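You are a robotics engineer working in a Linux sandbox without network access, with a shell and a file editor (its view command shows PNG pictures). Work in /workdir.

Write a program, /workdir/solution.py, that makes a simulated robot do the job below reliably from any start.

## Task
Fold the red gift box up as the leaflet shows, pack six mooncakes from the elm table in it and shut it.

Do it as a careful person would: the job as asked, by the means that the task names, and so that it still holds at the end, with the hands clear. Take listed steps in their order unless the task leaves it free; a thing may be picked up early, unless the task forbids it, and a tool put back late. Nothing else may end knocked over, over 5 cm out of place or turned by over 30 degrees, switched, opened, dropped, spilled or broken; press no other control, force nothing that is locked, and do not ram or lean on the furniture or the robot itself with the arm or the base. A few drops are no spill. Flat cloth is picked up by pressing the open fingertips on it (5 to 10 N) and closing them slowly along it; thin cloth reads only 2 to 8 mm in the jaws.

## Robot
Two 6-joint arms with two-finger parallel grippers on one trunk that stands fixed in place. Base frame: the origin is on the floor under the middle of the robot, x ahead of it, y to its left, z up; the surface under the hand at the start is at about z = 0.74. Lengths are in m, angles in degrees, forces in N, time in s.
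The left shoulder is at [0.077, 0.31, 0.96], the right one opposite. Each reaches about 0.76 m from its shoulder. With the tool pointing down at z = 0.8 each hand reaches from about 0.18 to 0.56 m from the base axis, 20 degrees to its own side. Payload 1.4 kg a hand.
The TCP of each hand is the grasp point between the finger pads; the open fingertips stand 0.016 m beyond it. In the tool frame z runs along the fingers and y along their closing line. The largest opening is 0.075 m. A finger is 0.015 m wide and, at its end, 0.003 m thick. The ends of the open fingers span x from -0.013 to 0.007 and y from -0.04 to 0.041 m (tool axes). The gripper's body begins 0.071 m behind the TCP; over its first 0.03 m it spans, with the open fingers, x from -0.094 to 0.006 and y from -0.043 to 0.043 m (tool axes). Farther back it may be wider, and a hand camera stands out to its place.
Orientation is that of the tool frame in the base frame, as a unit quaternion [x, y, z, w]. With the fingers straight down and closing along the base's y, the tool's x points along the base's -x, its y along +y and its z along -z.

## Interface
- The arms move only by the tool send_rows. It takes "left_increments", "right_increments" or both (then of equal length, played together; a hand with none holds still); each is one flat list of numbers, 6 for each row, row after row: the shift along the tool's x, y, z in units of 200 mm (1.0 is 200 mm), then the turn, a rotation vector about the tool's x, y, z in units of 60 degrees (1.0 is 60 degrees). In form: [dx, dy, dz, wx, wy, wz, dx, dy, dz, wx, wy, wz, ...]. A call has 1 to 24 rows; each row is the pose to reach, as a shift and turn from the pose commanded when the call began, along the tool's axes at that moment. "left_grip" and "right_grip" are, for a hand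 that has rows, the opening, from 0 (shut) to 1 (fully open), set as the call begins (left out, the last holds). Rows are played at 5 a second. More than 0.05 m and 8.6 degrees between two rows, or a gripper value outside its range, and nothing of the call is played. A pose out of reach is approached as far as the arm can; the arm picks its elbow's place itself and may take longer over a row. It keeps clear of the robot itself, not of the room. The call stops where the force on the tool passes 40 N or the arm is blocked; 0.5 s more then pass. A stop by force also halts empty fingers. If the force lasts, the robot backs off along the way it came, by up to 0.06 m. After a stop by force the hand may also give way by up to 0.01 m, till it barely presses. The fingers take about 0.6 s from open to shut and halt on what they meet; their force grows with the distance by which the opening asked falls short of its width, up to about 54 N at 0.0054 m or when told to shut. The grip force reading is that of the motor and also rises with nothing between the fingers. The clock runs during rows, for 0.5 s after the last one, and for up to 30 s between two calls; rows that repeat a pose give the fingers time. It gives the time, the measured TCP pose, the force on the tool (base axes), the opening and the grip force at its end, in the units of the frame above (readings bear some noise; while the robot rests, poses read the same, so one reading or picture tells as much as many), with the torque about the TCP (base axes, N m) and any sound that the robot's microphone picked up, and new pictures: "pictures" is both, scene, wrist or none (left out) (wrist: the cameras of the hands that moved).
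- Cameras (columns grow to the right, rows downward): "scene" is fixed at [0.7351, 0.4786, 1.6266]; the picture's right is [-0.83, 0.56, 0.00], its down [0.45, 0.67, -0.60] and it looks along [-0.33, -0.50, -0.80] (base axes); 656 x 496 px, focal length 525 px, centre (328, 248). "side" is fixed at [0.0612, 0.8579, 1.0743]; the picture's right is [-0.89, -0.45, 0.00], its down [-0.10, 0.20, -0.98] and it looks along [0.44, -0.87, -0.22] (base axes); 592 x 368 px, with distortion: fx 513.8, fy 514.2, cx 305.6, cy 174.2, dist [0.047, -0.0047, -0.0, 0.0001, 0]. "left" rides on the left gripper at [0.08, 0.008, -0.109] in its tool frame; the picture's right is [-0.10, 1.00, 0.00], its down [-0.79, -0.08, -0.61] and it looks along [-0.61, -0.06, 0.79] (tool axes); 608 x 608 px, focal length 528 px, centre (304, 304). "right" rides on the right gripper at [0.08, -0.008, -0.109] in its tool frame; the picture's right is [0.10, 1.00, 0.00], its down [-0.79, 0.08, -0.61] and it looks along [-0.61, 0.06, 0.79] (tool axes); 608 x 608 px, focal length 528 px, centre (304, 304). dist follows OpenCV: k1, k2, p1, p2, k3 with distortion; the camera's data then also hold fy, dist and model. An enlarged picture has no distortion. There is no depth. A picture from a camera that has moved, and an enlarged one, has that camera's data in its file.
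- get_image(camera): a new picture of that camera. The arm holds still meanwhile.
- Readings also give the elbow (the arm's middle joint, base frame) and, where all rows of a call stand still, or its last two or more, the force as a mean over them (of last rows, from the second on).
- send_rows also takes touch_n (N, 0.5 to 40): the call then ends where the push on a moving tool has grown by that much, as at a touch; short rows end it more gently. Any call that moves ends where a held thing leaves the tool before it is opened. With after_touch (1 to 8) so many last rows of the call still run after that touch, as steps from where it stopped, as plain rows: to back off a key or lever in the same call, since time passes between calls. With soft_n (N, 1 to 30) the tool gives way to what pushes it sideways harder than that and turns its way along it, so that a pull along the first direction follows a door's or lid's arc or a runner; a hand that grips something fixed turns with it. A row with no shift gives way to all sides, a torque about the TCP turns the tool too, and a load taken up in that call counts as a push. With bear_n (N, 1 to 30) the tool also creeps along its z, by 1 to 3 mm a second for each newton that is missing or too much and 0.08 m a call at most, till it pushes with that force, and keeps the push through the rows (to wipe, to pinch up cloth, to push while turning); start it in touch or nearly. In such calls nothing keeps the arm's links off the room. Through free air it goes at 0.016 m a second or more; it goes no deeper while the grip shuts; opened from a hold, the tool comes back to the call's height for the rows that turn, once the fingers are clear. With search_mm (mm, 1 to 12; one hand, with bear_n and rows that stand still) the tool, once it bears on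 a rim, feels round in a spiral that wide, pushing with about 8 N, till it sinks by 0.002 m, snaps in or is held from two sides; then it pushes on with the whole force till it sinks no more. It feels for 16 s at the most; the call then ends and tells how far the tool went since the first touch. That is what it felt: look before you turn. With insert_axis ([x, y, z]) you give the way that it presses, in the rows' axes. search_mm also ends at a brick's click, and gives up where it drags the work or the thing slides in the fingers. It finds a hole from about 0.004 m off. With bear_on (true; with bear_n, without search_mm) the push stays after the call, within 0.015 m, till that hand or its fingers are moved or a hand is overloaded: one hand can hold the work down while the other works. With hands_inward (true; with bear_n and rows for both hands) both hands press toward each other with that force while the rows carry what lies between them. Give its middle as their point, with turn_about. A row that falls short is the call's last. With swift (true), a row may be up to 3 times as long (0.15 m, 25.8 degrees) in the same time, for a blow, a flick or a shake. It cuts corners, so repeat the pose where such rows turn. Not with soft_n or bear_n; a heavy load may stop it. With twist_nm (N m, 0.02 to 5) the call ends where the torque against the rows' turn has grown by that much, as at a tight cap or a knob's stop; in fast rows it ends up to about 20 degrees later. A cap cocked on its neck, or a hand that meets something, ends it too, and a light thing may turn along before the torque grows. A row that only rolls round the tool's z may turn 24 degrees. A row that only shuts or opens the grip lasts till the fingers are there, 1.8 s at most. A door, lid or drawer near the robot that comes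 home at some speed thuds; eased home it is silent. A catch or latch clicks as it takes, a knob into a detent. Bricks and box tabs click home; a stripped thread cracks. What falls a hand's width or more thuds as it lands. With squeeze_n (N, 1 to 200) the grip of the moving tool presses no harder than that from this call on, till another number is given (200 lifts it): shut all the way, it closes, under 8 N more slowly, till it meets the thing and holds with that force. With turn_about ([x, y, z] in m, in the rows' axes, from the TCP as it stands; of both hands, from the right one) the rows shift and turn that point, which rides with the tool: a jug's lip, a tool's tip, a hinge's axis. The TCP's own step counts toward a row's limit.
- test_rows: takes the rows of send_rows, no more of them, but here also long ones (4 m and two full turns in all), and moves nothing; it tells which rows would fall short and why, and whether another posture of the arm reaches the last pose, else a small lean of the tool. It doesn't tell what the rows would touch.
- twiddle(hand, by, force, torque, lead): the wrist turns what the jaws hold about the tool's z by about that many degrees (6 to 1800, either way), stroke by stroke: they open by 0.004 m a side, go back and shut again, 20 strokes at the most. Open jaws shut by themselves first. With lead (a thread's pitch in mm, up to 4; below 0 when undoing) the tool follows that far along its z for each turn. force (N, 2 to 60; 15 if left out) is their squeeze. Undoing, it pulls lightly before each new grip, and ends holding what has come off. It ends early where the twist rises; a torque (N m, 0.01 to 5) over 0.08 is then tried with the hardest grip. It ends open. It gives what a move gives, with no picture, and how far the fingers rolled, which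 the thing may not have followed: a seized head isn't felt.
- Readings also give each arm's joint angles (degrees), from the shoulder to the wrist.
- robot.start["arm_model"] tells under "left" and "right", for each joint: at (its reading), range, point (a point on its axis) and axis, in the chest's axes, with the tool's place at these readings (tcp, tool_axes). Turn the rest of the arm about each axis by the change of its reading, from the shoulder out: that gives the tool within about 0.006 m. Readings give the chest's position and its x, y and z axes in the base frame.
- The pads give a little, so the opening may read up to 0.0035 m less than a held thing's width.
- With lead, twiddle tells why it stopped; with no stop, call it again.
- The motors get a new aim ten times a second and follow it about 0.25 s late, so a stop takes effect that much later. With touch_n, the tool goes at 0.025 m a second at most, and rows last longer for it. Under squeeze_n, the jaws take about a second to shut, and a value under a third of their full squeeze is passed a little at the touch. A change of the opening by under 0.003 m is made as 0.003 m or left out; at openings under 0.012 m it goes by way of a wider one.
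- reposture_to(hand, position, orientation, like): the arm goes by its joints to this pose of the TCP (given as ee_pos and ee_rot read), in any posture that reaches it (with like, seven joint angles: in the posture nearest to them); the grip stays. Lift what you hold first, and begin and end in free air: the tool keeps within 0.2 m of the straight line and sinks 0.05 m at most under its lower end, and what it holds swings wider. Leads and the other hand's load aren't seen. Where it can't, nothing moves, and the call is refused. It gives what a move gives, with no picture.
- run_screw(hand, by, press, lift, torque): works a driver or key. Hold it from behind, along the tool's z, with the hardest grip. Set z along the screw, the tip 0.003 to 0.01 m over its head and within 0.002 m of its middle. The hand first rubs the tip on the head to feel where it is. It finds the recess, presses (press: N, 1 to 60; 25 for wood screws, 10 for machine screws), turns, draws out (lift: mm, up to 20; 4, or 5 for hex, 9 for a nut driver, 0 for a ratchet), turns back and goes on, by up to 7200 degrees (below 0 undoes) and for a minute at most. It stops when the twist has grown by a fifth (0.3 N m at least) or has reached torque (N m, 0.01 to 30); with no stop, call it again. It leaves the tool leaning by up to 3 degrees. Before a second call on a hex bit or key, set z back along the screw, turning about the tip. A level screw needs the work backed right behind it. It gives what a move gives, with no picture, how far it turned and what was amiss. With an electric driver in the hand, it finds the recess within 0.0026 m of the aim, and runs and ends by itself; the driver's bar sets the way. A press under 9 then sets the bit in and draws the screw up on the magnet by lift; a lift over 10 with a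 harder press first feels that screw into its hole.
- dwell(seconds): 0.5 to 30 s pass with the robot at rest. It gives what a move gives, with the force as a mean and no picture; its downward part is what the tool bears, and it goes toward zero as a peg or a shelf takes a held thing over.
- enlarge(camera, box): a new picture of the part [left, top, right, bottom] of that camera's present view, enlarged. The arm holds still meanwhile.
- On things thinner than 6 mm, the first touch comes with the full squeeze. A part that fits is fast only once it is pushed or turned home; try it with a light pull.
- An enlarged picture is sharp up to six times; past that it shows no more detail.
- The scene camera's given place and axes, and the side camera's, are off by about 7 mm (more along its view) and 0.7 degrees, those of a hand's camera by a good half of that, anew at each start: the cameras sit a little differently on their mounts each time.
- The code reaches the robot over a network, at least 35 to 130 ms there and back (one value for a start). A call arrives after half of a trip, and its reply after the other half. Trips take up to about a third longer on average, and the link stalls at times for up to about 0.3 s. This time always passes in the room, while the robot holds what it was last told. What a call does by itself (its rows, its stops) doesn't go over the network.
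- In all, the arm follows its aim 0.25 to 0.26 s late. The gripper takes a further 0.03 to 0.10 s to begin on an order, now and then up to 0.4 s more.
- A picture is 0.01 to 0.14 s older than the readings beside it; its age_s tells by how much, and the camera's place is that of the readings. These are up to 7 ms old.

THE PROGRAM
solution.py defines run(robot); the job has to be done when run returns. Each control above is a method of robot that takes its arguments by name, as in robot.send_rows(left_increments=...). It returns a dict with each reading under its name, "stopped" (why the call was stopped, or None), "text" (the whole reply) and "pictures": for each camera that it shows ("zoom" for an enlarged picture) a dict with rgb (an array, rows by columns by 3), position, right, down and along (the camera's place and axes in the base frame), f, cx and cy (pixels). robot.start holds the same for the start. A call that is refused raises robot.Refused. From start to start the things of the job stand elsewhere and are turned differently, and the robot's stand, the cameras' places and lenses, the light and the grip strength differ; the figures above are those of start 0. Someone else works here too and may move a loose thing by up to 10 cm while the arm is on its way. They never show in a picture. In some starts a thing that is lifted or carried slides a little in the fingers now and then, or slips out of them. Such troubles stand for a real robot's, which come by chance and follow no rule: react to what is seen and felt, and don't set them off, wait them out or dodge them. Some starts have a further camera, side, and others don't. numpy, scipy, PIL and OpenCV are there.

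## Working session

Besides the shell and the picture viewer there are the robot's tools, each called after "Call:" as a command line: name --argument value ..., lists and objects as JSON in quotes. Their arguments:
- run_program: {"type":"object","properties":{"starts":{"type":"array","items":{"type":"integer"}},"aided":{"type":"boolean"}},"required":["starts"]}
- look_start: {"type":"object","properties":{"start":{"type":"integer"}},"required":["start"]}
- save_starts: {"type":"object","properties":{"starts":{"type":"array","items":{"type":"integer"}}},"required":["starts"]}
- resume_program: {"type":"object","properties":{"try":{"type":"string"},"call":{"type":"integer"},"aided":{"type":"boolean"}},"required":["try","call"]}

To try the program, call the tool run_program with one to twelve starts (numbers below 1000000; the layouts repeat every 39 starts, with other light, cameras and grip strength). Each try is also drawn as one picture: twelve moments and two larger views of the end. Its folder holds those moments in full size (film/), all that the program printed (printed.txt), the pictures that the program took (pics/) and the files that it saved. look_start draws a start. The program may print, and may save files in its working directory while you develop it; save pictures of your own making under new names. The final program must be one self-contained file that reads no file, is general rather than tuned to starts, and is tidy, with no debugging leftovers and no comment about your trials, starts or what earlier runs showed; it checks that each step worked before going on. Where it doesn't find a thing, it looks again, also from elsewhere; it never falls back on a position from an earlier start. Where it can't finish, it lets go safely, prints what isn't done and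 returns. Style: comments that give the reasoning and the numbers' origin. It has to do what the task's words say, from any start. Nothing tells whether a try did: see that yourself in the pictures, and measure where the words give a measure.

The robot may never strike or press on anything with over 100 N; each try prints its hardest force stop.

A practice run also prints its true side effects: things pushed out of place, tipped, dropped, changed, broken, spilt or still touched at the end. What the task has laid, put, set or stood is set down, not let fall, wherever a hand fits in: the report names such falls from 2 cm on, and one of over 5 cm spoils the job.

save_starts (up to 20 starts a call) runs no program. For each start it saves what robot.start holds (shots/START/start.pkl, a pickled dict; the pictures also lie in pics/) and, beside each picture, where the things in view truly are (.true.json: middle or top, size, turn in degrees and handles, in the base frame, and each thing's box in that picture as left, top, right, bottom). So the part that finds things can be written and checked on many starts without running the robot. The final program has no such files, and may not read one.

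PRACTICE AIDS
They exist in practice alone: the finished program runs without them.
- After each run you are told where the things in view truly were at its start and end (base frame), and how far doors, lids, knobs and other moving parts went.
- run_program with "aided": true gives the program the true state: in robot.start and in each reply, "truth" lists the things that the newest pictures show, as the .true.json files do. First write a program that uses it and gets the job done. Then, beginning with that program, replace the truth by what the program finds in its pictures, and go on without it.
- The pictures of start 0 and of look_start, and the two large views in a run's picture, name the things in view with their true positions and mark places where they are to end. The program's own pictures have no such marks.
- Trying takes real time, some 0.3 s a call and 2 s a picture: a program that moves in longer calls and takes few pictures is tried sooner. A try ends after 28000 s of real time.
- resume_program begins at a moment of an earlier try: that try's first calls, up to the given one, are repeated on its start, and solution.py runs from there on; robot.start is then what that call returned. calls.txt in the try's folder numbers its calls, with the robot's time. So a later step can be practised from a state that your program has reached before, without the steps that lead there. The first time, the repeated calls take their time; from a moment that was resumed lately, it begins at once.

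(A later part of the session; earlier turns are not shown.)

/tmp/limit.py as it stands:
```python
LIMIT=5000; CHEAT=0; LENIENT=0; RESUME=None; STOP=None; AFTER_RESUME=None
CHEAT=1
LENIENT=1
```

```bash
cd /workdir; sed -n 333,678p src/6_steps.py
```

```text
class CreaseRim(Task):
    """Crease the rim before the wall goes up: it is the stiffer of the two creases and would stay flat."""

    sides = ("left",)
    grid = [(12, 20), (0, -0.018, 0.018), (-30, 30), FLIPS]
    together = [(np.s_[:LIFT_KEYS + 1], ALL)]
    # The front, rim and inner creases and the push downward. With the front wall steep, the push
    # bends the rim; then the wall is laid down again over it.
    STAGES = ((70, 10, 9, 8), (78, 20, 18, 16), (78, 32, 20, 20), (66, 44, 18, 18), (45, 62, 16, 12),
              (15, 95, 15, 6), (28, 56, 4, 0))

    def __init__(self, cell):
        super().__init__(cell)
        self.helper = Hold(cell, (0.02, 0.04), 22)

    def keys(self, lean, *how):
        def shape(u):
            return {"front": 58 * u, "rim": 9 * min(u / 0.45, 1), "inner": 7 * min(u / 0.45, 1)}, FLAT

        bite = Bite("inner", *how)
        keys = [bite.held(dict(zip(FRONT, stage)), 0.024, force=-stage[3] * Z) for stage in self.STAGES]
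        return bite.lift(shape, lean, 4.5, (4, 2.5)) + keys + [keys[-1].but(back=0.05, width=0.03)]

    def do(self, way, aid):
        cell, side, keys = self.cell, way.side, self.approach(way, aid)
        take_edge(cell, side, keys)
        keys = keys[LIFT_KEYS:]
        cell.do(side, keys[0], pace=SLOW)
        self.helper.leave(aid, way)
        cell.belief.expect({"front": 23, "rim": 60, "inner": 3})
        for key in keys[1:6]:
            cell.do(side, key, pace=CREEP, hold=1)
        cell.wait(SETTING)
        cell.do(side, keys[6])
        cell.let_go(side, keys[6], 0.03)


class RollFront(Task):
    """The outer finger pushes the front wall upright; the other rides on the inner wall and rolls it down.

    The tabs scrape over the floor at the end, and lever the rim up. Higher up, the pad's friction would
    stop that, so the jaws shut just above the floor.
    """

    sides = ("left",)
    grid = [SLANTS[:5], FLIPS]
    # The outer fingertip, the way to the other, the push, and the creases as they then are.
    STAGES = (((162, 65), (27, 36), (0, 0), ()), ((162, 11), (27, 36), (0, 0), ()), ((140, 11), (27, 36), (0, 0), ()),
              ((120, 17), (27, 36), (1, 0), (36, 68, 4)), ((97, 21), (27, 36), (2, 0), (50, 70, 4)),
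              ((85, 24), (27, 36), (5, 0), (70, 65, 4)), ((76, 26), (27, 36), (6, 0), (90, 60, 3)),
              ((76, 26), (32, 27), (6, -1), (90, 75, 4)), ((76, 25), (33, 17), (6, -3), (90, 92, 8)),
              ((76, 23), (33, 9), (6, -4), (90, 96, 25)), ((76, 16), (32, 4), (5, -5), (90, 97, 40)),
              ((76, 6), (31, 0), (4, -5), (90, 97, 54)), ((76, 6), (25, 0), (2, -3), (90, 92, 66)),
              ((76, 6), (19, 0), (1, -2), (90, 82, 86)), ((77, 6), (13, 0), (0, -1), (90, 70, 108)))

    def __init__(self, cell):
        super().__init__(cell)
        self.helper = Hold(cell, (0.04, 0.058), 19, (0, 15, 30, 42))

    def keys(self, slant, flip):
        return [beak("front", *stage[:3], slant, flip, zip(FRONT, stage[3])) for stage in self.STAGES]

    def cost(self, slant, flip):
        return abs(slant) / 200

    def do(self, way, aid):
        cell, side, keys, extra = self.cell, way.side, self.approach(way, aid), 0
        cell.do(side, *keys[1:3])
        cell.do(side, *keys[3:7], pace=CREEP, hold=2)
        for key in keys[7:]:
            for go in range(6):
                cell.do(side, key.but(force=key.force - extra * Z), pace=CREEP, grip=key.width if go else None, hold=1)
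                # An ear that stands proud holds the roof up, and with it the hand; that takes more push.
                high = cell.tip(side)[2, 3] - key.T[2, 3]
                extra = np.clip(extra + 500 * (high - 0.002), 0, 14)
                if go and high < 0.004 and cell.hands[side].width < key.width + 0.002:
                    break
        cell.belief.expect({**LOCKED, "rim": 72, "inner": 106})
        cell.wait(3)
        cell.let_go(side, keys[-1])
        self.helper.release(aid)


class LockFront(Task):
    """Clamped lightly at the top, the inner wall's tabs stand over their slots; a push drags them in."""

    sides = ("left",)
    grid = [SLANTS[:5], FLIPS, (0, 0.05, -0.05)]

    def keys(self, slant, flip, along):
        key = beak("front", (84, 26), (26, 0), (0, 0), slant, flip, along=along)
        rim = key.but([0, 0.002, 0.018], width=0, force=-18 * Z)
        return [key.but(0.05 * Z), key, key.but(force=-18 * Z), rim.slack(0.012 * Z), rim]

    def cost(self, slant, flip, along):
        return abs(slant) / 200 + abs(along)

    def do(self, way, aid):
        cell, side, (above, key, _, over_rim, rim) = self.cell, way.side, self.approach(way, aid)
        cell.do(side, key, hold=1)
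        cell.do(side, key, grip=0, squeeze_n=10, hold=9)
        for force in (6, 12, 18):
            if cell.clicks < 2:
                cell.do(side, key.but(force=-force * Z), pace=(0.004, 3, 3), hold=3)
        cell.do(side, Key(cell.tip(side)), grip=0.014, squeeze_n=FULL_SQUEEZE, hold=4)
        cell.let_go(side, key)
        if cell.clicks < 2:
            # The tabs are in the slots' mouths by now, so a press on the rim sends them home.
            cell.do(side, over_rim, grip=0, hold=2)
            cell.land(side, rim)
            cell.wait(1)
            cell.do(side, rim.slack(), above)
        if cell.clicks < 2:
            raise Trouble("the tabs haven't clicked")


class LiftLid(Task):
    """Take the flap's edge off the table and pull it up, which creases the lid and the back wall."""

    sides = ("right",)
    grid = [(14, 22), (0, -0.04, 0.04), (-30, 30), FLIPS]

    def __init__(self, cell):
        super().__init__(cell)
        self.helper = Hold(cell, (0.02, 0.035), 26)

    def keys(self, lean, *how):
        def shape(u):
            soft = np.interp(u, [0, 0.6, 1], [0, 1, 0.45])
            return {"back": 50 * u - 12 * soft, "lid": 11 * soft, "flap": 1.5 * soft}, FLAT

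        bite = Bite("flap", *how)
        eased = bite.held({"back": 30, "lid": 26}, 0.017)
        return bite.lift(shape, lean, 4, (1.5, 0.5)) + [bite.held({"back": 60, "lid": 25}, 0.017, force=12 * Z),
                                                        eased, eased.but(back=0.05, width=0.03)]

    def do(self, way, aid):
        cell, side, keys = self.cell, way.side, self.approach(way, aid)
        take_edge(cell, side, keys)
        cell.belief.expect({"back": 31, "lid": 22})
        cell.do(side, keys[-3])
        cell.wait(5)
        cell.do(side, keys[-2])
        cell.let_go(side, keys[-2], 0.03)
        self.helper.release(aid)


class FoldWing(FoldTab):
    """The lid follows the hand easily, so it may be raised or lowered to suit the wrist."""

    sides = ("right",)
    grid = [(25, 45, 55, 65, 80), FLIPS, (0, 25, 50), (0, -10, 10)]
    place = (0.42, 0.06, 156)

    def __init__(self, cell, name):
        self.cell, self.name, self.helper = cell, name, Clamp(cell)

    def keys(self, slant, flip, ahead, raised):
        sign, rest = PANELS[self.name][2][1], self.folds
        bite = Bite(self.name, sign * 0.036, -sign * slant, flip)

        def at(angle, raised=0, width=0.004):
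            return bite.held({"back": rest["back"] + raised, "lid": rest["lid"], self.name: angle}, 0.018, width=width)

        now, first = at(rest[self.name]).T, min(rest[self.name] + ahead, 100)
        start = at(first, width=0.03 + 0.0003 * ahead)
        start = start.but(now[:3, 3] - start.T[:3, 3], folds={})
        return [start.but(-0.05 * now[:3, 2]), start, at(first), at((first + 115) / 2, raised / 2), at(115, raised),
                at(OVER, raised), at(86), at(86, width=0.022).but(back=0.05)]

    def cost(self, slant, flip, ahead, raised):
        return ahead / 300 + abs(raised) / 200


class FoldFlap(FoldTab):
    """The flap is left short of square: its spring against the front wall is what keeps the lid shut."""

    sides = ("right",)
    grid = [(30, 20, 10), (0, -0.04, 0.04), SLANTS, FLIPS]
    name, place = "flap", (0.42, 0.06, 166)

    def __init__(self, cell):
        self.cell, self.helper = cell, Clamp(cell)

    def keys(self, low, *how):
        bite, rest = Bite("flap", *how), self.folds
        start = bite.held(rest, 0.016, width=0.034)

        def at(raised, angle, **rest):
            return bite.held({"back": raised / 2, "lid": raised / 2, "flap": angle}, 0.017, **rest)

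        return [start.but(back=0.05), start, start.but(width=0.004),
                at((low + rest["back"] + rest["lid"]) / 2, max(60, rest["flap"])), at(low, 95),
                at(low, 120, force=2 * Y - 2 * Z), at(45, 68), at(45, 68, width=0.022).but(back=0.05)]

    def cost(self, low, along, slant, flip):
        return (30 - low) / 200 + abs(slant) / 400


def shut_by(gap, flap=70):
    """The creases with the lid so many degrees short of level."""
    return {"back": 88, "lid": 92 - gap, "flap": flap}


class PushLid(Task):
    """The shut fingers sweep the back wall upright from behind, push the lid over, and brace the wall."""

    grid = [SLANTS[:5], FLIPS]

    def keys(self, *how):
        def finger(point, tilt, force, folds):
            return beak("back", point, 2 * heading(90 - tilt)[1::-1], force, *how, folds)

        def on(back, lid, out, tilt, force=(0, 0), off=1):
            folds = {"back": back, "lid": lid}
            return finger(outside("lid", out, folds, off), tilt, force, folds)

        back, lid = self.folds["back"], self.folds["lid"]
        return [on(back, lid, 175, 55, off=25), on(back, lid, 112, 55, off=22),
                on(max(back, 30), max(lid, 40), 108, 55), on(max(back, 45), max(lid, 55), 85, 52, (1, 0)),
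                on(58, max(lid, 52), 40, 50, (3, 0)), finger((87, 31), 48, (6, 0), {"back": 72, "lid": 35}),
                finger((76, 28), 45, (7, 0), {"back": 90, "lid": 30}),
                on(88, -8, 60, 50, off=25), on(88, 2, 110, 50, off=8),
                on(88, 30, 80, 45, (4, -3), 0), on(88, 48, 78, 42, (2.5, -2.5), 0), on(88, 59, 74, 40, (1.5, -2.5), 0),
                on(88, 66, 60, 42, off=30)] + [
            finger(point, 45, (force, 0), shut_by(20))
            for point, force in (((110, 85), 0), ((105, 27), 0), ((77, 27), 1), ((77, 27), 8), ((100, 32), 0), ((120, 90), 0))]

    def cost(self, slant, flip):
        return abs(slant) / 200


class ShutLid(Task):
    """The left hand lays one finger's face on the flap and the other on the lid, and turns both down.

    So pushed the flap stands just past square, and its edge passes inside the front wall. Before
    that, this hand sits astride the front wall so that the right one can't push the box away.
    """

    sides = ("left",)
    grid = [SLANTS[:5], FLIPS]
    together = [(np.s_[1:2], np.s_[:12]), (np.s_[2:6], np.s_[11:15]), (np.s_[6:11], np.s_[15:17])]
    place = FoldWing.place

    def __init__(self, cell):
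        super().__init__(cell)
        self.helper = PushLid(cell)

    def keys(self, slant, flip):
        def key(gap, force, short=0, up=0):
            folds = shut_by(gap, 101)
            tip = outside("flap", 13.5, folds)
            normal = outside("flap", 13.5, folds, 1) - tip
            tip = tip + short * (outside("lid", 1, folds) - outside("lid", 0, folds)) + (0, up)
            key = beak("front", tip * [-1, 1], -70 * normal, force, slant, flip, folds if short == 0 else shut_by(gap))
            return key.but(at=-0.035 * np.sign(key.T[1, 1]) * Y)

        seat, ready = beak("front", (77, 28), (15, 12), (0, -10), slant, flip), key(18, (0, 0), 34, 70)
        return [seat.slack([0, -0.012, 0.045]), seat, seat.slack([0, -0.06, 0.018]), ready.but(-0.05 * Y), ready,
                key(18, (0, -3), 34), key(19, (2, -3), 12), key(21, (8, -5)), key(15, (8, -6)), key(8, (8, -7)),
                key(8, (0, -4), 6), key(8, (0, 0), 14, 6), key(8, (0, 0), 30, 50)]

    def cost(self, slant, flip):
        return abs(slant) / 300

    def do(self, way, aid):
        cell, left, right = self.cell, self.keys(*way.how), self.helper.keys(*aid.how)
        cell.travel({"left": left[0], "right": right[0].but(width=0)})
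        cell.glance("left")
        cell.do("left", left[1].slack(-0.004 * Y), left[1], pace=SLOW)
        cell.glance("right")
        right = self.helper.keys(*aid.how)
        cell.do("right", right[1])
        for part in (right[2:7], right[7:12]):
            cell.both({"right": part, "left": [left[1].but(force=left[1].force - key.force * Y) for key in part]},
                      (0.012, 6, 6))
            cell.wait(4)
        cell.belief.expect({"back": 90, "lid": 58})
        cell.do("left", left[1].slack(), *left[2:4])
        cell.do("left", left[4], grip=left[4].width)
        cell.hands["left"].anchor()
        cell.do("left", left[5], pace=SLOW)
        cell.do("right", *right[12:15])
        cell.hands["right"].anchor()
        cell.do("right", right[15])
        for key, brace in zip(left[6:11], (15, 16, 16, 16, 15)):
            cell.both({"left": [key], "right": [right[brace]]}, (0.008, 6, 6), hold=1)
        cell.belief.expect({"back": 86, "lid": 88, "flap": 89})
        cell.both({"left": left[11:], "right": right[17:]}, STEADY)


class PressLid(Task):
    """Press the lid home near its front edge."""

    grid = [(0, 15, 30), AZIMUTHS]

    def keys(self, tilt, azimuth):
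        key = pressing([0, -0.042, 0.045], tilt, azimuth, 0, 0, 10, touch=LID)
        return [key.slack(0.06 * Z), key.slack(0.004 * Z), key]

    def cost(self, tilt, azimuth):
        return tilt / 200

    def do(self, way, aid):
        cell, keys = self.cell, self.approach(way, aid)
        cell.do(way.side, *keys[1:], pace=(0.008, 6, 4))
        cell.belief.expect({"back": 86, "lid": 95, "flap": 85})
        cell.wait(4)
        cell.do(way.side, *keys[1::-1])


def front_is_rolled(folds):
    return folds["front"] > 75 and folds["rim"] + folds["inner"] > 150


# ------------------------------------------------------------------------------------------------
# Moving the box to where the wrists can reach round it. The box frame stays put during a move.

def moved(key, motion, share, **changes):
    part = blend(on_table(0, 0, 0), shift(TABLE * Z) @ motion, share)
    part = shift(-TABLE * Z) @ part
    return key.but(T=part @ key.T, floor=part, **changes)


class Drag(Task):
    """The flat blank slides under the fingertips of both hands, though by less than half of their way."""

    sides = ("left",)
    PRESS, FOLLOWS, STRIDES = 7, 0.45, (2, 1.4, 0.8)

    def __init__(self, cell, goal, places=(-0.095, -0.05)):
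        super().__init__(cell)
        self.goal, self.motion = goal, inverse(cell.belief.box) @ goal
        self.grid = [places, (0, 0.05), (5, 20, 35), range(90, 271, 45), (0, 180)]
        self.helper = Drag(cell, goal, (0.2, 0.16)) if places[0] < 0 else None

    def keys(self, y, x, *lean):
        key = pressing([x, y, CARD], *lean, 0.03, self.PRESS, touch=("floor",) + FRONT + LID)
        way = apply(self.motion, key.T[:3, 3]) - key.T[:3, 3]
        pull = key.force + 0.4 * self.PRESS * way / max(length(way), 0.02)  # the table's friction
        end = moved(key, self.motion, 1)
        return [key.slack(0.05 * Z), key] + [moved(key, self.motion, u, force=pull) for u in (0.2, 0.6, 1)] + [end.slack(0.05 * Z)]

    def cost(self, y, x, tilt, azimuth, roll):
        return tilt / 200
```

```bash
cd /workdir; cat src/7_main.py; cat dev/harness.py; cat dev/dog.py
```

```text
# ------------------------------------------------------------------------------------------------
# The job.

GOES = 5  # at any one step


def next_task(cell):
    """The first of the leaflet's steps that the creases show to be undone; None when the box is shut."""
    folds, goes = cell.belief.folds, cell.goes

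    def short(name, wanted, enough):
        """After two goes at a crease, a smaller angle has to do."""
        return folds[name] < (wanted if goes[name] < 2 else enough)

    opening = 180 - folds["back"] - folds["lid"]
    if not front_is_rolled(folds):
        if min(folds["side", s] for s in (NEAR, FAR)) < 12:
            return RaiseSides(cell)
        for s in (NEAR, FAR):
            # Laying a side over would crush an ear that is in already.
            if short(("side", s), 84, 78) and max(folds["front ear", s], folds["back ear", s]) < 20:
                return FoldSide(cell, ("side", s))
        creased = folds["rim"] + folds["inner"] > 35
        for (ear, wanted, enough), s in itertools.product((("back ear", 81, 72), ("front ear", 72, 55)), (NEAR, FAR)):
            if short((ear, s), enough if creased else wanted, enough):
                return FoldEar(cell, (ear, s))
        return RollFront(cell) if creased else CreaseRim(cell)
    if cell.clicks < 2 and goes["LockFront"] < 3:
        return LockFront(cell)
    if opening < 15 and len(cell.room.packed) >= len(SPOTS):
        return PressLid(cell) if opening > 4 or not goes["PressLid"] else None
    if opening > 150 and not cell.room.packed and folds["flap"] < 30:
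        return LiftLid(cell)
    for name in (("wing", FAR), ("wing", NEAR)):
        if short(name, 81, 72):
            return FoldWing(cell, name)
    if short("flap", 56, 45):
        return FoldFlap(cell)
    return Pack(cell) if len(cell.room.packed) < len(SPOTS) else ShutLid(cell)


def advance(cell, task):
    """Do a task, or move the box if the task has too little room where the box stands."""
    goes, (score, way, aid) = cell.goes, task.plan(cell.belief.box)
    if score < GOOD - 0.1 * goes["moves", task.name] and goes["moves", task.name] < 5:
        move = task.detour(score) if isinstance(task, Pack) else better_place(cell, task, score)
        if move:
            goes["moves", task.name] += 1
            task, (score, way, aid) = move
    goes[task.name] += 1
    if score < -0.8:
        raise Trouble("no way is free")
    try:
        task.do(way, aid)
    except Trouble:
        cell.tried.update((its.task.name, its.side, its.how) for its in (way, aid) if its)
        raise


def run(robot):
    cell = Cell(robot)
    try:
        cell.calibrate()
        for _ in range(70):
            task = next_task(cell)
            if task is None:
                return
            if cell.goes[task.name] >= GOES:
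                raise Trouble(f"{task.name} doesn't work out")
            try:
                advance(cell, task)
            except Trouble as trouble:
                print(f"{task.name}: {trouble}")
                cell.back_off()
            if cell.clicks >= 2:
                cell.belief.fix(LOCKED)
            cell.look()
        raise Trouble("it takes too many steps")
    except Trouble as trouble:
        cell.back_off()
        print(f"Not done: {trouble}.")
# ---- dev harness (appended after src). Needs LIMIT, CHEAT, RESUME, STOP from /tmp/limit.py
import pickle, time, os, traceback, sys
np.set_printoptions(precision=1,suppress=True,linewidth=220)
TRUE={'front wall':'front','wall top':'rim','inner wall':'inner','back wall':'back','lid':'lid','lid flap':'flap'}
for _w,_s in (('right',NEAR),('left',FAR)):
    for _a,_b in (('side','side'),('front ear','front ear'),('back ear','back ear'),('lid wing','wing')): TRUE[_w+' '+_a]=(_b,_s)
def sn(n): return n.replace('cake ','c') if isinstance(n,str) else ''.join(w[0] for w in n[0].split())+'NF'[n[1]<0]
AB={n:(n[:2] if isinstance(n,str) else sn(n)) for n in CREASES}
class Dv: n=0; t=0; now={}; fresh={}; box=None; tilt=0; cakes=[]; views=[]; t0=time.time(); shown={}; task=''; steps=0
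_out=open('out.txt','w'); _log=open('calls.log','w')
def say(*a):
    s=' '.join(map(str,a)).replace('np.float64','')
    print(s,file=_out,flush=True); print('## '+s,file=_log,flush=True)
_print=print
def take_truth(r):
    Dv.fresh={}
    for t in r.get('truth') or []:
        if t['name']=='red gift box': Dv.box=on_table(*t['centre'][:2],t['yaw']); Dv.tilt=t.get('tilt',0)
        if 'now' in t and t['name'][13:] in TRUE: Dv.fresh[TRUE[t['name'][13:]]]=t['now']
    Dv.now.update(Dv.fresh)
    if r.get('truth'): Dv.cakes=[t['centre'] for t in r['truth'] if t['name']=='mooncake']
def fs(f): return ' '.join('%s%.0f'%(AB[n],f[n]) for n in CREASES if abs(f.get(n,0))>1.5)
_call=Cell.call
def call(c,name,**a):
    Dv.n+=1
    try: r=_call(c,name,**a)
    except Trouble as e: say('   REFUSED',Dv.n,e); raise
    Dv.t=r.get('time',Dv.t); take_truth(r); Dv.last=r
    if name=='send_rows':
        L=[]
        for s in SIDES:
            if s+'_increments' in a:
                T=c.tip(s); L.append('%s[%d] %s w%.0f F%s'%(s[0],len(a[s+'_increments'])//6,(T[:3,3]*1000).round(),c.hands[s].width*1000,(np.array(r[s+'_ft_force'])@c.belief.box[:3,:3]).round()))
        ch={n:v for n,v in Dv.fresh.items() if abs(v-Dv.shown.get(n,0))>1.5}; Dv.shown.update(ch)
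        bx=''
        if Dv.box is not None:
            D=inverse(c.belief.box)@Dv.box; bx='B(%.0f,%.0f,%.0f%s)'%(D[0,3]*1000,D[1,3]*1000,yaw_of(D),' t%d'%Dv.tilt if Dv.tilt else '')
        print(Dv.n,'%.0f'%Dv.t,*L,bx,' '.join('%s%.0f'%(AB[n],v) for n,v in ch.items()),r['stopped'] or '',r.get('heard') or '',file=_log,flush=True)
        short=[v for k,v in r.items() if 'out of reach' in k]
        if r['stopped'] or short or r.get('heard'): say('   call',Dv.n,(r['stopped'] or '')[:110],str(short)[:170] if short else '',r.get('heard') or '')
    else: print(Dv.n,'%.0f'%Dv.t,name,a if name!='enlarge' else '',fs(Dv.fresh) if name=='dwell' else '',file=_log,flush=True)
    return r
Cell.call=call
_vinit=View.__init__
def vinit(v,picture,hands,name):
    _vinit(v,picture,hands,name); v.raw=dict(call=Dv.n,name=name,picture={k:x for k,x in picture.items() if k!='rgb'},hands={s:dict(read=h.read,q=h.q,width=h.width) for s,h in hands.items()},truth=dict(box=Dv.box,fresh=dict(Dv.fresh),now=dict(Dv.now),cakes=Dv.cakes))
    Dv.views.append(v)
View.__init__=vinit
def record(kind,c,before):
    os.makedirs('rec',exist_ok=True)
    pickle.dump(dict(kind=kind,task=Dv.task,before=before,after=(c.belief.x,c.belief.P),room=dict(vars(c.room)),start=Dv.start,views=[dict(v.raw,png=cv2.imencode('.png',v.rgb,[cv2.IMWRITE_PNG_COMPRESSION,1])[1]) for v in Dv.views]),open('rec/%04d_%s.pkl'%(Dv.n,kind),'wb')); Dv.views=[]
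def compare(c,fresh):
    if Dv.box is None: return '',False
    D=inverse(Dv.box)@c.belief.box; f=c.belief.folds
    bad={n:f[n]-v for n,v in fresh.items() if abs(f[n]-v)>4}
    return 'err(%.0f,%.0f,%.1f) '%(D[0,3]*1000,D[1,3]*1000,yaw_of(D))+' '.join('%s%+.0f'%(AB[n],v) for n,v in bad.items()), length(D[:2,3])>.02 or abs(yaw_of(D))>5 or any(abs(v)>12 for v in bad.values())
def checkpoint(c):
    os.makedirs('cp',exist_ok=True)
    pickle.dump(dict(n=Dv.n,x=c.belief.x,P=c.belief.P,belief=dict(vars(c.belief)),room=dict(vars(c.room)),hands={s:{k:v for k,v in vars(h).items() if k!='chain'} for s,h in c.hands.items()},
        rest={k:v for k,v in vars(c).items() if k not in ('robot','hands','belief','room','scene')},start=Dv.start,scene=Dv.scene,now=Dv.now),open('cp/%d.pkl'%Dv.n,'wb'))
_adj=Belief.adjust
def adj(b,*a):
    Dv.adj=r=_adj(b,*a); return r
Belief.adjust=adj; Dv.adj=None
def watched(name):
    f=getattr(Cell,name)
    def g(c,*a,**k):
        before=c.belief.x.copy(),c.belief.P.copy(); Dv.views=[]; t=time.process_time(); err=None
        try: res=f(c,*a,**k)
        except Trouble as e: err=e
        fresh={}
        for v in Dv.views: fresh.update(v.raw['truth']['fresh'])
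        nv=len(Dv.views); record(name,c,before); text,bad=compare(c,fresh)
        if name!='glance' and Dv.box is not None:
            stale={n:v for n,v in Dv.now.items() if n not in fresh and abs(c.belief.folds[n]-v)>12}
            if stale: text+=' STALE? '+' '.join('%s=%.0f'%(AB[n],c.belief.folds[n]) for n in stale); bad=True; fresh.update(stale)
        if name=='glance':
            print('## glance',a,text,err or '',Dv.adj,file=_log,flush=True)
            if err and str(Dv.task).startswith('cake') and LENIENT: say('   glance failed (ignored)',Dv.adj); err=res=None
        else:
            say('  %s@%d t=%.0f v%d %.1fs'%(name,Dv.n,Dv.t,nv,time.process_time()-t),'B(%.3f,%.3f,%.0f)'%(*c.belief.box[:2,3],yaw_of(c.belief.box)%360),fs(Dv.now if Dv.box is not None else c.belief.folds),'|',text,'VISION FAIL' if bad or err else '', 'cakes %d+%d'%(len(c.room.loose),len(c.room.packed)))
            if CHEAT and (bad or err) and Dv.box is not None:
                c.belief.box=Dv.box; c.belief.expect(fresh); err=None; res=None
            if not err: checkpoint(c)
        if err: raise err
        return res
    setattr(Cell,name,g)
for _n in ('look','glance','calibrate'): watched(_n)
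def _subs(c):
    for s in c.__subclasses__(): yield s; yield from _subs(s)
def _wrapdo(C):
    f=C.__dict__['do']
    def do(s,way,aid):
        Dv.task=s.name; w=way
        if STOP and STOP(s,Dv): say('STOP before',s.name); raise SystemExit
        Dv.steps+=1
        say('%s@%d'%(sn(s.name),Dv.n),'%.2f'%getattr(s,'planned',9),w.side,w.how,aid.how if aid else '',('-> (%.2f,%.2f,%.0f)'%(*s.goal[:2,3],yaw_of(s.goal)%360)) if hasattr(s,'goal') else '%s->%s'%((way.task.cake[:2]*1000).round(),(apply(s.cell.belief.box,aid.task.top)[:2]*1000).round()) if isinstance(s,MoveCake) else '','[real %.0f cpu %.0f]'%(time.time()-Dv.t0,time.process_time()))
        try: return f(s,way,aid)
        except Trouble as e: say('  TROUBLE@%d'%Dv.n,str(e)[:160],'in',[fr.name+':%d'%fr.lineno for fr in traceback.extract_tb(e.__traceback__)][1:4]); raise
    C.do=do
def _wrapplan(C):
    f=C.__dict__['plan']
    def plan(s,box,*a,**k):
        r=f(s,box,*a,**k)
        if np.allclose(box,s.cell.belief.box): s.planned=r[0]
        return r
    C.plan=plan
for _C in [Task]+list(_subs(Task)):
    if 'do' in _C.__dict__: _wrapdo(_C)
    if 'plan' in _C.__dict__: _wrapplan(_C)
_init=Cell.__init__
def cinit(c,robot):
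    if not RESUME:
        Dv.start={k:v for k,v in robot.start.items() if k not in ('pictures','truth','text')}; Dv.scene=robot.start['pictures']['scene']; take_truth(robot.start)
        return _init(c,robot)
    def far(f):
        hs=pickle.load(open(f,'rb'))['hands']; return sum(length(hs[s]['read'][:3,3]-robot.start[s+'_ee_pos']) for s in SIDES)
    cp=pickle.load(open(min(__import__('glob').glob('/workdir/runs/%s*/cp/*.pkl'%RESUME[0] if RESUME[1] is None else '/workdir/runs/%s*/cp/%s.pkl'%RESUME),key=far),'rb')); Dv.n,Dv.start,Dv.scene,Dv.now=cp['n'],cp['start'],cp['scene'],cp['now']; start=cp['start']; c.robot=robot
    chest=pose(np.transpose(start["chest axes"]),start["chest position"])
    c.hands={s:Hand(s,Chain(start["arm_model"][s],chest),start) for s in SIDES}
    for s in SIDES: vars(c.hands[s]).update(cp['hands'][s])
    c.belief,c.room=Belief(),Room(); c.belief.x,c.belief.P=cp['x'],cp['P']; vars(c.belief).update(cp.get('belief',{})); vars(c.room).update(cp['room']); vars(c).update(cp['rest']); c.scene=View(cp['scene'],c.hands,'scene')
    Cell.calibrate=lambda c:None
    if AFTER_RESUME: AFTER_RESUME(c)
Cell.__init__=cinit
_run=run
def run(robot):
    try: _run(robot); say('END')
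    except SystemExit: pass
    except Exception: say(traceback.format_exc()); raise
    finally: say('[sim %.0f calls %d real %.0f cpu %.0f rss %d]'%(Dv.t,Dv.n,time.time()-Dv.t0,time.process_time(),__import__('resource').getrusage(0).ru_maxrss//1024))
import threading as _th, time as _tm, os as _os, sys as _sys, faulthandler as _fh
def _dog(limit):
    t0=_tm.time()
    while True:
        _tm.sleep(5)
        if _tm.time()-t0>limit or _tm.process_time()>max(120,limit/6):
            with open('dog.txt','w') as f: _fh.dump_traceback(f)
            _os._exit(1)
_th.Thread(target=_dog,args=(LIMIT,),daemon=True).start()
```

```bash
cd /workdir; cat src/5_cell.py
```

```text
# ------------------------------------------------------------------------------------------------
# Moving the arms. Their joints are springs, so a push is asked for by commanding the joints beyond
# where they are to be. A pace is the most that a row may shift, turn, and change a joint.

QUICK, STEADY, SLOW, CREEP = (0.043, 7.6, 20), (0.02, 6.5, 12), (0.011, 5, 4), (0.006, 3, 3)
MOST_ROWS = 24
FULL_SQUEEZE = 200
# The room that a ball should have: the farther from the fingertips, the more an error of angle tells.
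NEED = np.r_[np.interp(length(HAND[:, :3]), [0.01, 0.1], [0.002, 0.012]), np.full(len(ARM_RADII), 0.015)]
IS_FINGER, IS_END = (np.pad(flags, (0, len(ARM_RADII))) for flags in (JAW_OF != 0, FINGER_END))
ARMS_APART = 0.04
ALL = slice(None)


def other(side):
    return SIDES[side == "left"]


class Key:
    """A pose of the fingertips in the box frame.

    With it go the opening, a push (at a point of the tip frame), the carton's shape meanwhile (its
    changed creases and the floor's motion), and the panels that the fingers may touch.
    """

    def __init__(self, T, width=0.0, force=NONE, at=NONE, folds=(), touch=(), floor=np.eye(4)):
        self.T, self.width, self.force, self.at = T, width, np.asarray(force, float), at
        self.folds, self.touch, self.floor = dict(folds), touch, floor

    def but(self, by=NONE, back=0.0, **changes):
        """This key shifted, drawn back along the fingers, or otherwise changed."""
        return Key(**{**vars(self), "T": shift(by) @ self.T @ shift(-back * Z), **changes})

    def slack(self, by=NONE, back=0.0, **changes):
        return self.but(by, back, force=NONE, **changes)


class Batch:
    """Keys side by side as arrays."""

    def __init__(self, keys, folds):
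        self.T, self.width, self.force, self.at, self.floor = (
            np.array([getattr(key, name) for key in keys]) for name in ("T", "width", "force", "at", "floor"))
        self.angles = np.array([list({**folds, **key.folds}.values()) for key in keys])
        self.touch = np.array([[name in key.touch for name in NAMES] for key in keys])

    def from_carton(self, centres, which, balls=ALL, berth=0):
        """For these keys, the least margin of balls (in the box frame) from the panels and the table."""
        margins, berth = [], np.broadcast_to(berth, len(which))
        for part in np.array_split(np.arange(len(which)), len(which) // 100 + 1):
            index, at = which[part], centres[part]
            touch = self.touch[index, :, None]
            gaps = from_panels(self.floor[index, None] @ fold(self.angles[index]), at)
            gaps[touch & IS_FINGER[balls] | touch.any(1, keepdims=True) & IS_END[balls]] = 1
            gaps = np.minimum(gaps.min(1) - berth[part, None], np.where(IS_END[balls], 1, at[..., 2]))
            margins.append(((gaps - RADII[balls]) / NEED[balls]).min(1))
        return np.concatenate(margins)


class Hand:
    """An arm's latest readings, the pose that it has been told, and the joint angles meant by that."""

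    def __init__(self, side, chain, start):
        self.side, self.chain = side, chain
        self.sign = np.sign(chain.point[0, 1])
        self.update(start)
        self.anchor()

    def update(self, reply):
        position, quaternion, self.width = (reply[f"{self.side}_{name}"] for name in ("ee_pos", "ee_rot", "width"))
        self.read = pose(Rotation.from_quat(quaternion).as_matrix(), position)
        q = self.chain.joints(self.read)
        self.q = q if np.isfinite(q).all() else np.array(reply[f"{self.side}_joint angles"])[Chain.USED]

    def anchor(self):
        """Rows are relative, so taking the reading in free air for the command cancels sag and friction."""
        self.command = self.aim = self.q

    def rows(self, path):
        steps = inverse(self.chain.forward(self.command)[0]) @ self.chain.forward(path)[0]
        return np.hstack([steps[:, :3, 3] / 0.2, rotvec(steps) / np.radians(60)]).ravel().tolist()

    def rows_needed(self, a, b, pace):
        T = self.chain.forward(np.linspace(a, b, 9))[0]
        steps = inverse(T[:-1]) @ T[1:]
        sizes = 8 * length(steps[:, :3, 3]).max(), 8 * np.degrees(length(rotvec(steps))).max(), abs(b - a).max()
        return max(1, int(np.ceil(max(np.divide(sizes, pace)))))

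    def slack(self, q, command):
        """The margin to the lag at which the arm counts as blocked: 0.14 m or 24 degrees at the tool."""
        lag = inverse(self.chain.forward(q)[0]) @ self.chain.forward(command)[0]
        return np.minimum((0.138 - length(lag[:, :3, 3])) / 0.015, (24 - np.degrees(length(rotvec(lag)))) / 3)

    def spare(self, q):
        """The margin to the joints' stops; a stretched elbow and a straight wrist are avoided too."""
        spare = np.minimum(q - self.chain.range[:, 0], self.chain.range[:, 1] - q)
        return np.nan_to_num(((spare - [3, 3, 12, 3, 8, 3]) / [12, 12, 25, 12, 12, 12]).min(-1), nan=-9)


class Cell:
    """The robot, and all that it knows of the things before it."""

    def __init__(self, robot):
        self.robot, start = robot, robot.start
        chest = pose(np.transpose(start["chest axes"]), start["chest position"])
        self.hands = {side: Hand(side, Chain(start["arm_model"][side], chest), start) for side in SIDES}
        self.belief, self.room = Belief(), Room()
        views = {name: View(start["pictures"][name], self.hands, name) for name in ("scene", *SIDES)}
        self.mounts = {side: views[side].mount for side in SIDES}
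        self.scene = views["scene"]
        self.belief.discover([self.belief.admit(view) for view in views.values()])
        self.clicks, self.goes, self.tried = 0, collections.Counter(), collections.Counter()

    def call(self, name, **arguments):
        try:
            reply = getattr(self.robot, name)(**arguments)
        except self.robot.Refused as refusal:
            raise Trouble(f"the robot refused a call: {refusal}") from refusal
        for side, hand in self.hands.items():
            if f"{side}_ee_pos" in reply:
                hand.update(reply)
        self.clicks += str(reply.get("heard")).count("click")
        return reply

    def wait(self, seconds):
        self.call("dwell", seconds=seconds)

    # -- Between the box frame and the joints

    def tip(self, side):
        """Where the fingertips truly are, in the box frame."""
        hand, belief = self.hands[side], self.belief
        T = hand.chain.forward(hand.q + belief.joint_errors(hand, hand.q))[0]
        return inverse(belief.box) @ nudge(belief[side, "base"]) @ T @ TIP

    def centres(self, side, q, width):
        """The true centres of an arm's balls at joint readings."""
        hand = self.hands[side]
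        centres = body_centres(hand.chain, q + self.belief.joint_errors(hand, q), width)
        return apply(nudge(self.belief[side, "base"]), centres)

    def joints(self, side, batch, box, which=ALL):
        """The joint readings at keys, and the commands that also give their pushes."""
        hand = self.hands[side]
        W = inverse(nudge(self.belief[side, "base"])) @ box @ batch.T[which]
        q = hand.chain.joints(W @ inverse(TIP))
        _, points, axes = hand.chain.forward(q)
        levers = cross(axes, apply(W, batch.at[which])[:, None] - points)
        q = q - self.belief.joint_errors(hand, q)
        return q, q + np.degrees((levers * rotate(box, batch.force[which])[:, None]).sum(-1) / STIFFNESS)

    def commands(self, side, keys):
        return self.joints(side, Batch(keys, self.belief.folds), self.belief.box)[1]

    def clearance(self, side, batch, which, box, q, command, cakes, berth=0):
        """The least margin from all things at each of these keys, and the balls that the robot checks.

        A berth is further room to keep in passing, as a panel may stand some degrees off.
        """
        centres = self.centres(side, q, batch.width[which])
        aimed = body_centres(self.hands[side].chain, command, batch.width[which])
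        margins = [batch.from_carton(apply(inverse(box), centres), which, berth=berth),
                   ((from_trunk(aimed[:, :-4]) - RADII[:-4] - 0.006) / 0.02).min(1),
                   (length(aimed[:, len(HAND) - 1, None] - aimed[:, -3:]).min(1) - 0.08) / 0.03,  # camera to upper arm
                   ((from_cakes(centres, cakes) - RADII - np.reshape(berth, (-1, 1)) / 2) / (NEED + 0.002)).min(1),
                   self.room.margin(centres)]
        return np.min(margins, 0), aimed

    # -- Rows

    def path(self, ends, pace):
        """Joint angles row by row, for one hand or both, through the same number of ends each."""
        paths = {side: [self.hands[side].command] for side in ends}
        for stage in zip(*ends.values()):
            count = max(self.hands[side].rows_needed(paths[side][-1], q, pace) for side, q in zip(ends, stage))
            for side, q in zip(ends, stage):
                paths[side] += list(np.linspace(paths[side][-1], q, count + 1)[1:])
        return {side: np.array(path[1:]) for side, path in paths.items()}

    def send(self, paths, options):
        """One call of rows. Gives the number of rows that are done."""
        rows = {f"{side}_increments": self.hands[side].rows(path) for side, path in paths.items()}
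        reply = self.call("send_rows", **rows, **options)
        short = " ".join(text for name, text in reply.items() if "out of reach" in name)
        by = re.search(r"take that pose.*short by ([\d.]+) m and ([\d.]+) deg", short)
        if by and float(by[1]) < 0.005 and float(by[2]) < 5:
            short = ""
        row = re.search(r"row (\d+)", reply["stopped"] or short)
        done = int(row[1]) - 1 if row else min(map(len, paths.values()))
        for side, path in paths.items() if done else ():
            self.hands[side].command = self.hands[side].aim = path[done - 1]
        if reply["stopped"]:
            # Any stop takes the push out of both hands.
            for hand in self.hands.values():
                hand.command = hand.q
        if short or reply["stopped"] and "left the tool" not in reply["stopped"]:
            raise Trouble(short or reply["stopped"])
        return done

    def play(self, paths, grips, holding=False, **options):
        """Play joint paths. Jaws that only slide off the card stop a call too; then it is taken up again."""
        options.update({f"{side}_grip": min(width / JAWS, 1.0) for side, width in grips.items()})
        for _ in range(12):
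            count = min(map(len, paths.values()))
            done = self.send({side: path[:MOST_ROWS] for side, path in paths.items()}, options)
            if done == count:
                return
            paths = {side: path[done:] for side, path in paths.items()}
            if done < MOST_ROWS:
                if holding:
                    raise Trouble("what was held has left the jaws")
                pushing = {side: [hand.aim] * (count - done) for side, hand in self.hands.items()
                           if abs(hand.aim - hand.command).max() > 1}
                paths = self.path({**pushing, **paths}, QUICK)
        raise Trouble("a move was stopped again and again")

    def both(self, keys, pace=SLOW, hold=0, grips=(), **options):
        """Lead hands through keys, as many for each, and stay for some rows at the last."""
        self.belief.suspect(name for side in keys for key in keys[side] for name in key.folds)
        ends = {side: self.commands(side, keys[side]) for side in keys}
        if not all(np.isfinite(q).all() for q in ends.values()):
            raise Trouble("a pose is out of reach")
        paths = {side: np.vstack([path] + [path[-1]] * hold) for side, path in self.path(ends, pace).items()}
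        self.play(paths, dict(grips), **options)

    def do(self, side, *keys, pace=STEADY, grip=None, **options):
        self.both({side: keys}, pace, grips={} if grip is None else {side: grip}, **options)

    def land(self, side, key):
        """Set the fingertips down before they push, or they would swing aside in the air."""
        self.do(side, key.slack(0.005 * Z), key.slack(-0.007 * Z), key, pace=SLOW)

    def pinch(self, side, key, thickness=CARD, squeeze=FULL_SQUEEZE):
        self.do(side, key, pace=CREEP, grip=0, squeeze_n=squeeze, hold=3 if squeeze == FULL_SQUEEZE else 8)
        self.check_grip(side, thickness)

    def check_grip(self, side, thickness=CARD):
        """The pads give, so a held thing reads somewhat thinner than it is."""
        if not max(0.3 * thickness, thickness - 0.009) < self.hands[side].width < thickness + 0.005:
            raise Trouble(f"the {side} jaws don't hold what they should")

    def let_go(self, side, key, width=0.026):
        self.do(side, key.slack(), grip=width, squeeze_n=FULL_SQUEEZE, hold=2)
        self.do(side, key.slack(back=0.05))

    # -- Through free air

    def route(self, side, key):
        """Rows to a key: straight by the joints where that is clear, else over the top or by the lookout."""
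        hand, here, rival = self.hands[side], self.tip(side), self.hands[other(side)]
        width, box = max(hand.width, key.width), self.belief.box
        there = body_centres(rival.chain, np.array([rival.q, rival.command]), rival.width)
        best = -np.inf, None
        for cost, height, aside in sorted((h + 0.15 * a, h, a) for h in (0, 0.08, 0.13, 0.19, 0.25) for a in (0, 1)):
            if best[0] > 0.8 - cost - 0.01:
                break
            stops = [Key(T).but(Z * (height - T[2, 3])) if height > T[2, 3] else None for T in (here, key.T)]
            stops = [stop for stop in (stops[0], aside and self.lookouts(side)[0], stops[1], key) if stop]
            ends = self.commands(side, stops)
            if not np.isfinite(ends[-1]).all():
                raise Trouble("a pose is out of reach")
            ends = {side: np.vstack([ends[:-1][hand.spare(ends[:-1]) > -0.2], ends[-1]])}
            probes = self.path(ends, (0.02, 10, 20))[side]
            probes = probes[1:-2] if len(probes) > 3 else probes[-1:]
            tips = (inverse(box) @ hand.chain.forward(probes)[0] @ TIP)[:, :3, 3]
            berth = np.clip(0.4 * cdist(tips, [here[:3, 3], key.T[:3, 3]]).min(1) - 0.006, 0, 0.02)
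            margins, aimed = self.clearance(side, Batch([Key(key.T, width)], self.belief.folds), np.zeros(len(probes), int),
                                            box, probes, probes, self.room.all_cakes(box), berth)
            score = min(margins.min(), between(aimed, there) / ARMS_APART, 0.8) - cost
            if score > best[0]:
                best = score, ends
        return self.path(best[1], QUICK)[side]

    def travel(self, keys):
        """Bring hands to keys in free air: together where they keep apart, else in the given order."""
        keys = {side: key for side, key in keys.items() if abs(self.hands[side].width - key.width) > 0.004
                or not abs(self.commands(side, [key]) - self.hands[side].command).max() < 1.5}
        paths = {side: self.route(side, key) for side, key in keys.items()}
        if not paths:
            return
        count = max(map(len, paths.values())) + 1
        paths = {side: np.pad(path, ((0, count - len(path)), (0, 0)), "edge") for side, path in paths.items()}
        if len(paths) == 2:
            gaps = list(map(between, *(body_centres(self.hands[side].chain, paths[side], JAWS) for side in SIDES)))
            if min(gaps) < min(2 * ARMS_APART, gaps[0], gaps[-1]) - 0.005:
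                for side, key in keys.items():
                    self.travel({side: key})
                return
        self.play(paths, {side: key.width for side, key in keys.items()}, squeeze_n=FULL_SQUEEZE)
        for side in keys:
            self.hands[side].anchor()

    def back_off(self):
        """After any trouble: take the push away, open the jaws, and draw the fingers out the way they point."""
        for hand in self.hands.values():
            hand.aim = hand.command
        for side in sorted(SIDES, key=lambda side: -self.tip(side)[2, 3]):
            here = Key(self.tip(side))
            if here.T[2, 3] > 0.2:
                continue
            with contextlib.suppress(Trouble):
                self.do(side, here, grip=max(self.hands[side].width + 0.008, 0.024), squeeze_n=FULL_SQUEEZE, hold=2)
            for away in (here.but(back=0.06), here.but(0.06 * Z)):
                with contextlib.suppress(Trouble):
                    self.do(side, away)
                    self.hands[side].anchor()
                    break

    # -- Looking

    def picture(self, camera):
        return View(self.call("get_image", camera=camera)["pictures"][camera], self.hands, camera)

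    def close_up(self):
        """The scene camera's view of the carton and a hand's breadth around it."""
        camera = self.belief.camera(self.scene)[0]
        pixels = self.scene.project(camera, apply(self.belief.motions()[RIM_PANEL], RIM_AT))
        margin = 0.06 * self.scene.f / length(camera[:3, 3] - self.belief.box[:3, 3])
        box = np.r_[np.maximum(pixels.min(0) - margin, 0), np.minimum(pixels.max(0) + margin, self.scene.size)]
        if min(box[2:] - box[:2]) < 60:
            return self.picture("scene")
        return View(self.call("enlarge", camera="scene", box=box.tolist())["pictures"]["zoom"], self.hands, "scene")

    def gaze(self, side, position, roll=0):
        """The key with the fingertips at a place, and the box in the part of the picture that they leave free."""
        mount, box = inverse(TIP) @ self.mounts[side], self.belief.box
        own, eye = aim(rotate(mount, [0, -0.33, 1]), rotate(mount, Y)), position
        for _ in range(3):
            T = pose(aim(apply(box, 0.04 * Y) - eye, Z) @ turn(Z, roll) @ own.T, position)
            eye = apply(T, mount[:3, 3])
        return Key(inverse(box) @ T, JAWS)

    def roomiest(self, side, keys, bonus=None):
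        """Keys in free air, best first; those that touch something are left out."""
        batch, box = Batch(keys, self.belief.folds), self.belief.box
        q = self.joints(side, batch, box)[0]
        spare = self.hands[side].spare(q)
        which = np.flatnonzero(spare > 0)
        if not len(which):
            return []
        margins, centres = self.clearance(side, batch, which, box, q[which], q[which], self.room.all_cakes(box))
        margins = np.minimum(np.minimum(margins / 2, spare[which]), 1)
        return [keys[which[k]] for k in np.argsort(-margins - (bonus(centres) if bonus else 0), kind="stable")
                if margins[k] > 0.2]

    def lookouts(self, side, rival=None):
        """Places by the arm's own shoulder from which it sees the box, clear of what the other arm will sweep."""
        box, sign = self.belief.box, self.hands[side].sign
        keys = [self.gaze(side, np.array([x, sign * y, z]))
                for z, x, y in grid((0.98, 1.05), (0.26, 0.32, 0.21), (0.25, 0.33, 0.18, 0.41))]
        eye = self.scene.given[:3, 3]
        sights = unit(apply(box, grid((-0.12, 0.12), (-0.14, 0, 0.14, 0.26), [0.02])) - eye)

        def bonus(centres):
            """The arm shouldn't hide the box from the scene camera either."""
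            offsets = length(cross(sights[:, None, None], centres[:, COARSE] - eye))
            gaps = [between(arm, rival) for arm in centres] if rival is not None else 1
            return (offsets > RADII[COARSE] + 0.015).all(-1).mean(0) + 2 * np.minimum(np.divide(gaps, 2 * ARMS_APART), 1)

        return self.roomiest(side, keys, bonus) or keys

    def look(self):
        """Stand back and find the box, its creases and a cake to pack; from other places too if need be."""
        found = False
        for attempt in range(4):
            lookouts = {side: self.lookouts(side) for side in sorted(SIDES, key=lambda side: -self.tip(side)[2, 3])}
            self.travel({side: keys[attempt * 3 % len(keys)] for side, keys in lookouts.items()})
            views = [self.picture("scene") if attempt else self.close_up()] + [self.picture(side) for side in SIDES]
            trial = copy.deepcopy(self.belief)
            if trial.follow([trial.admit(view) for view in views]) > 0.5 - 0.05 * attempt:
                self.belief, found = trial, True
                for view in views:
                    self.room.notice(self.belief, view)
                if self.room.loose or len(self.room.packed) == len(SPOTS):
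                    break
        if not found:
            raise Trouble("the box can't be found")

    def glance(self, side):
        """From close by, correct the hand's place against the box, and notice if someone has moved it."""
        view = self.belief.admit(self.picture(side))
        self.belief.loosen(0.002, 0.5)
        seen, due = self.belief.adjust(view, 0.012)
        if seen < 0.35 * due - 4:
            raise Trouble("the box isn't where it was")
        return view

    def calibrate(self):
        """Look at the flat blank from differently turned wrists, which shows each joint's true zero."""
        for _ in range(3):
            self.travel({side: self.lookouts(side)[0] for side in SIDES})
            self.belief = belief = Belief()
            views = [belief.admit(self.picture(name)) for name in ("scene", *SIDES)]
            if belief.discover(views) < 0.35:
                continue
            first = belief.admit(self.close_up())
            belief.adjust(first, 0.05)
            for side in SIDES:
                box, sign = belief.box, self.hands[side].sign
                for azimuth, tilt, roll in ((-80, 35, 0), (-5, 35, -35), (-40, 55, 40)):
                    keys = [self.gaze(side, box[:3, 3] - distance * heading(sign * (azimuth + a), tilt + t), sign * (roll + r))
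                            for distance, a, t, r in grid((0.23, 0.29), (0, -20, 20), (0, -12, 12), (0, -25, 25))]
                    for key in self.roomiest(side, keys)[:1]:
                        self.travel({side: key})
                        views.append(self.picture(side))
                self.travel({side: self.lookouts(side)[0]})
            # The pictures only fit together if nobody has moved the blank meanwhile.
            last = belief.admit(self.close_up())
            before, after = (np.divide(*np.sum(belief.support([view]), 1) + [0, 1]) for view in (first, last))
            if after < 0.7 * before:
                continue
            for side in SIDES:
                own = [view for view in views if view.hand and view.hand.side == side]
                belief.see_fingertips(own)
                for view in own:
                    belief.adjust(belief.admit(view), 0.05)
            self.room.survey(belief, views)
            for view in views[:3]:
                self.room.notice(belief, view)
            return
        raise Trouble("the flat box can't be found")


# ------------------------------------------------------------------------------------------------
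# Choosing how to do a step. A task spans a grid of ways; each way is a list of keys, and its score
# is its least margin from joint stops and from things (1 is ample, 0 touches) less a cost.

Way = collections.namedtuple("Way", "score task side how swept")


class Task:
    sides, grid = SIDES, []
    helper = None               # what the other hand does meanwhile
    together = [(ALL, ALL)]     # which keys of the two fall in the same time
    place = (0.41, 0.01, 172)   # where both wrists reach round the box best, for this step and the next ones

    def __init__(self, cell):
        self.cell, self.name = cell, type(self).__name__

    @property
    def folds(self):
        return self.cell.belief.folds

    def keys(self, *how):
        raise NotImplementedError

    def cost(self, *how):
        return 0.0

    def obstacles(self, box):
        return self.cell.room.all_cakes(box)

    def drafts(self):
        """What holds wherever the box stands: the ways' keys, their costs, and how the hand fits the carton."""
        hows = list(itertools.product(*self.grid))
        batch = Batch([key for how in hows for key in self.keys(*how)], self.folds)
        balls, index = COARSE[COARSE < len(HAND)], np.arange(len(batch.T))
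        centres = hand_centres(batch.T, batch.width)
        fit = batch.from_carton(centres[:, balls], index, balls)
        return (hows, batch, index.reshape(len(hows), -1), fit.reshape(len(hows), -1).min(1),
                np.array([self.cost(*how) for how in hows]), centres[:, BULK])

    def ways(self, box, side, count, rival=None):
        """The best few ways for a hand, if need be beside the other arm; one that has failed counts for less."""
        cell, hand, (hows, batch, index, fit, costs, bulk) = self.cell, self.cell.hands[side], self.drafts
        q, command = cell.joints(side, batch, box)
        # A fingertip can't land beside the table.
        landing = np.where(batch.T[:, 2, 3] < 0.008, apply(box, batch.T[:, :3, 3])[:, 0] - cell.room.edge, 1)
        reach = np.min([hand.spare(q), hand.spare(command), (landing - batch.width / 4) / 0.015], 0)
        hard = (reach > -1) & (length(batch.force) > 9)
        reach[hard] = np.minimum(reach[hard], hand.slack(q[hard], command[hard]))
        margins = rough = np.minimum(reach[index].min(1), fit)
        if rival is not None:
            gaps = cdist(apply(box, bulk).reshape(-1, 3), rival[:, 0, COARSE].mean(0)) - GIRTH[COARSE]
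            gaps = (gaps.min(1).reshape(len(hows), -1, len(BULK)) - GIRTH[BULK]).min((1, 2))
            rough = np.minimum(margins, gaps / (2.5 * ARMS_APART))
        costs = costs + [0.25 * cell.tried[self.name, side, how] for how in hows]
        best = [k for k in np.argsort(costs - np.minimum(rough, 1) - 0.02 * np.minimum(rough, 3))[:count]
                if margins[k] > -1]
        if not best:
            return []
        which = index[best].ravel()
        clear, aimed = cell.clearance(side, batch, which, box, q[which], command[which], self.obstacles(box))
        margins = np.minimum(margins[best], clear.reshape(len(best), -1).min(1))
        scores = np.minimum(margins, 1) + 0.02 * np.minimum(margins, 3) - costs[best]
        swept = np.concatenate([aimed, body_centres(hand.chain, q[which], batch.width[which])], 1)
        swept = swept.reshape(len(best), -1, 2, len(RADII), 3)
        return [Way(scores[k], self, side, hows[best[k]], swept[k]) for k in np.argsort(-scores)]

    def plan(self, box, count=40):
        """The best score with the box at a pose, the way that has it, and the helper's way."""
        best = -9, None, None
        for side in self.sides:
            ways = [way for way in self.ways(box, side, count) if way.score > best[0]]
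            if ways and not self.helper:
                best = ways[0].score, ways[0], None
            elif ways:
                aids = self.helper.ways(box, other(side), count, ways[0].swept[self.together[0][0]])
                for way, aid in itertools.product(ways[:8], aids):
                    if min(way.score, aid.score) > best[0]:
                        gap = min(between(way.swept[own], aid.swept[its]) for own, its in self.together)
                        score = min(way.score, aid.score, gap / ARMS_APART)
                        best = max(best, (score, way, aid), key=lambda plan: plan[0])
        return best

    def approach(self, way, aid):
        """Bring the hands to their first keys, let the helper take hold, and give the keys as now seen."""
        cell, idle = self.cell, other(way.side)
        cell.travel({idle: self.helper.keys(*aid.how)[0] if aid else cell.lookouts(idle, way.swept)[0],
                     way.side: self.keys(*way.how)[0]})
        if aid:
            cell.glance(aid.side)
            self.helper.take_hold(aid)
        cell.glance(way.side)
        return self.keys(*way.how)
```

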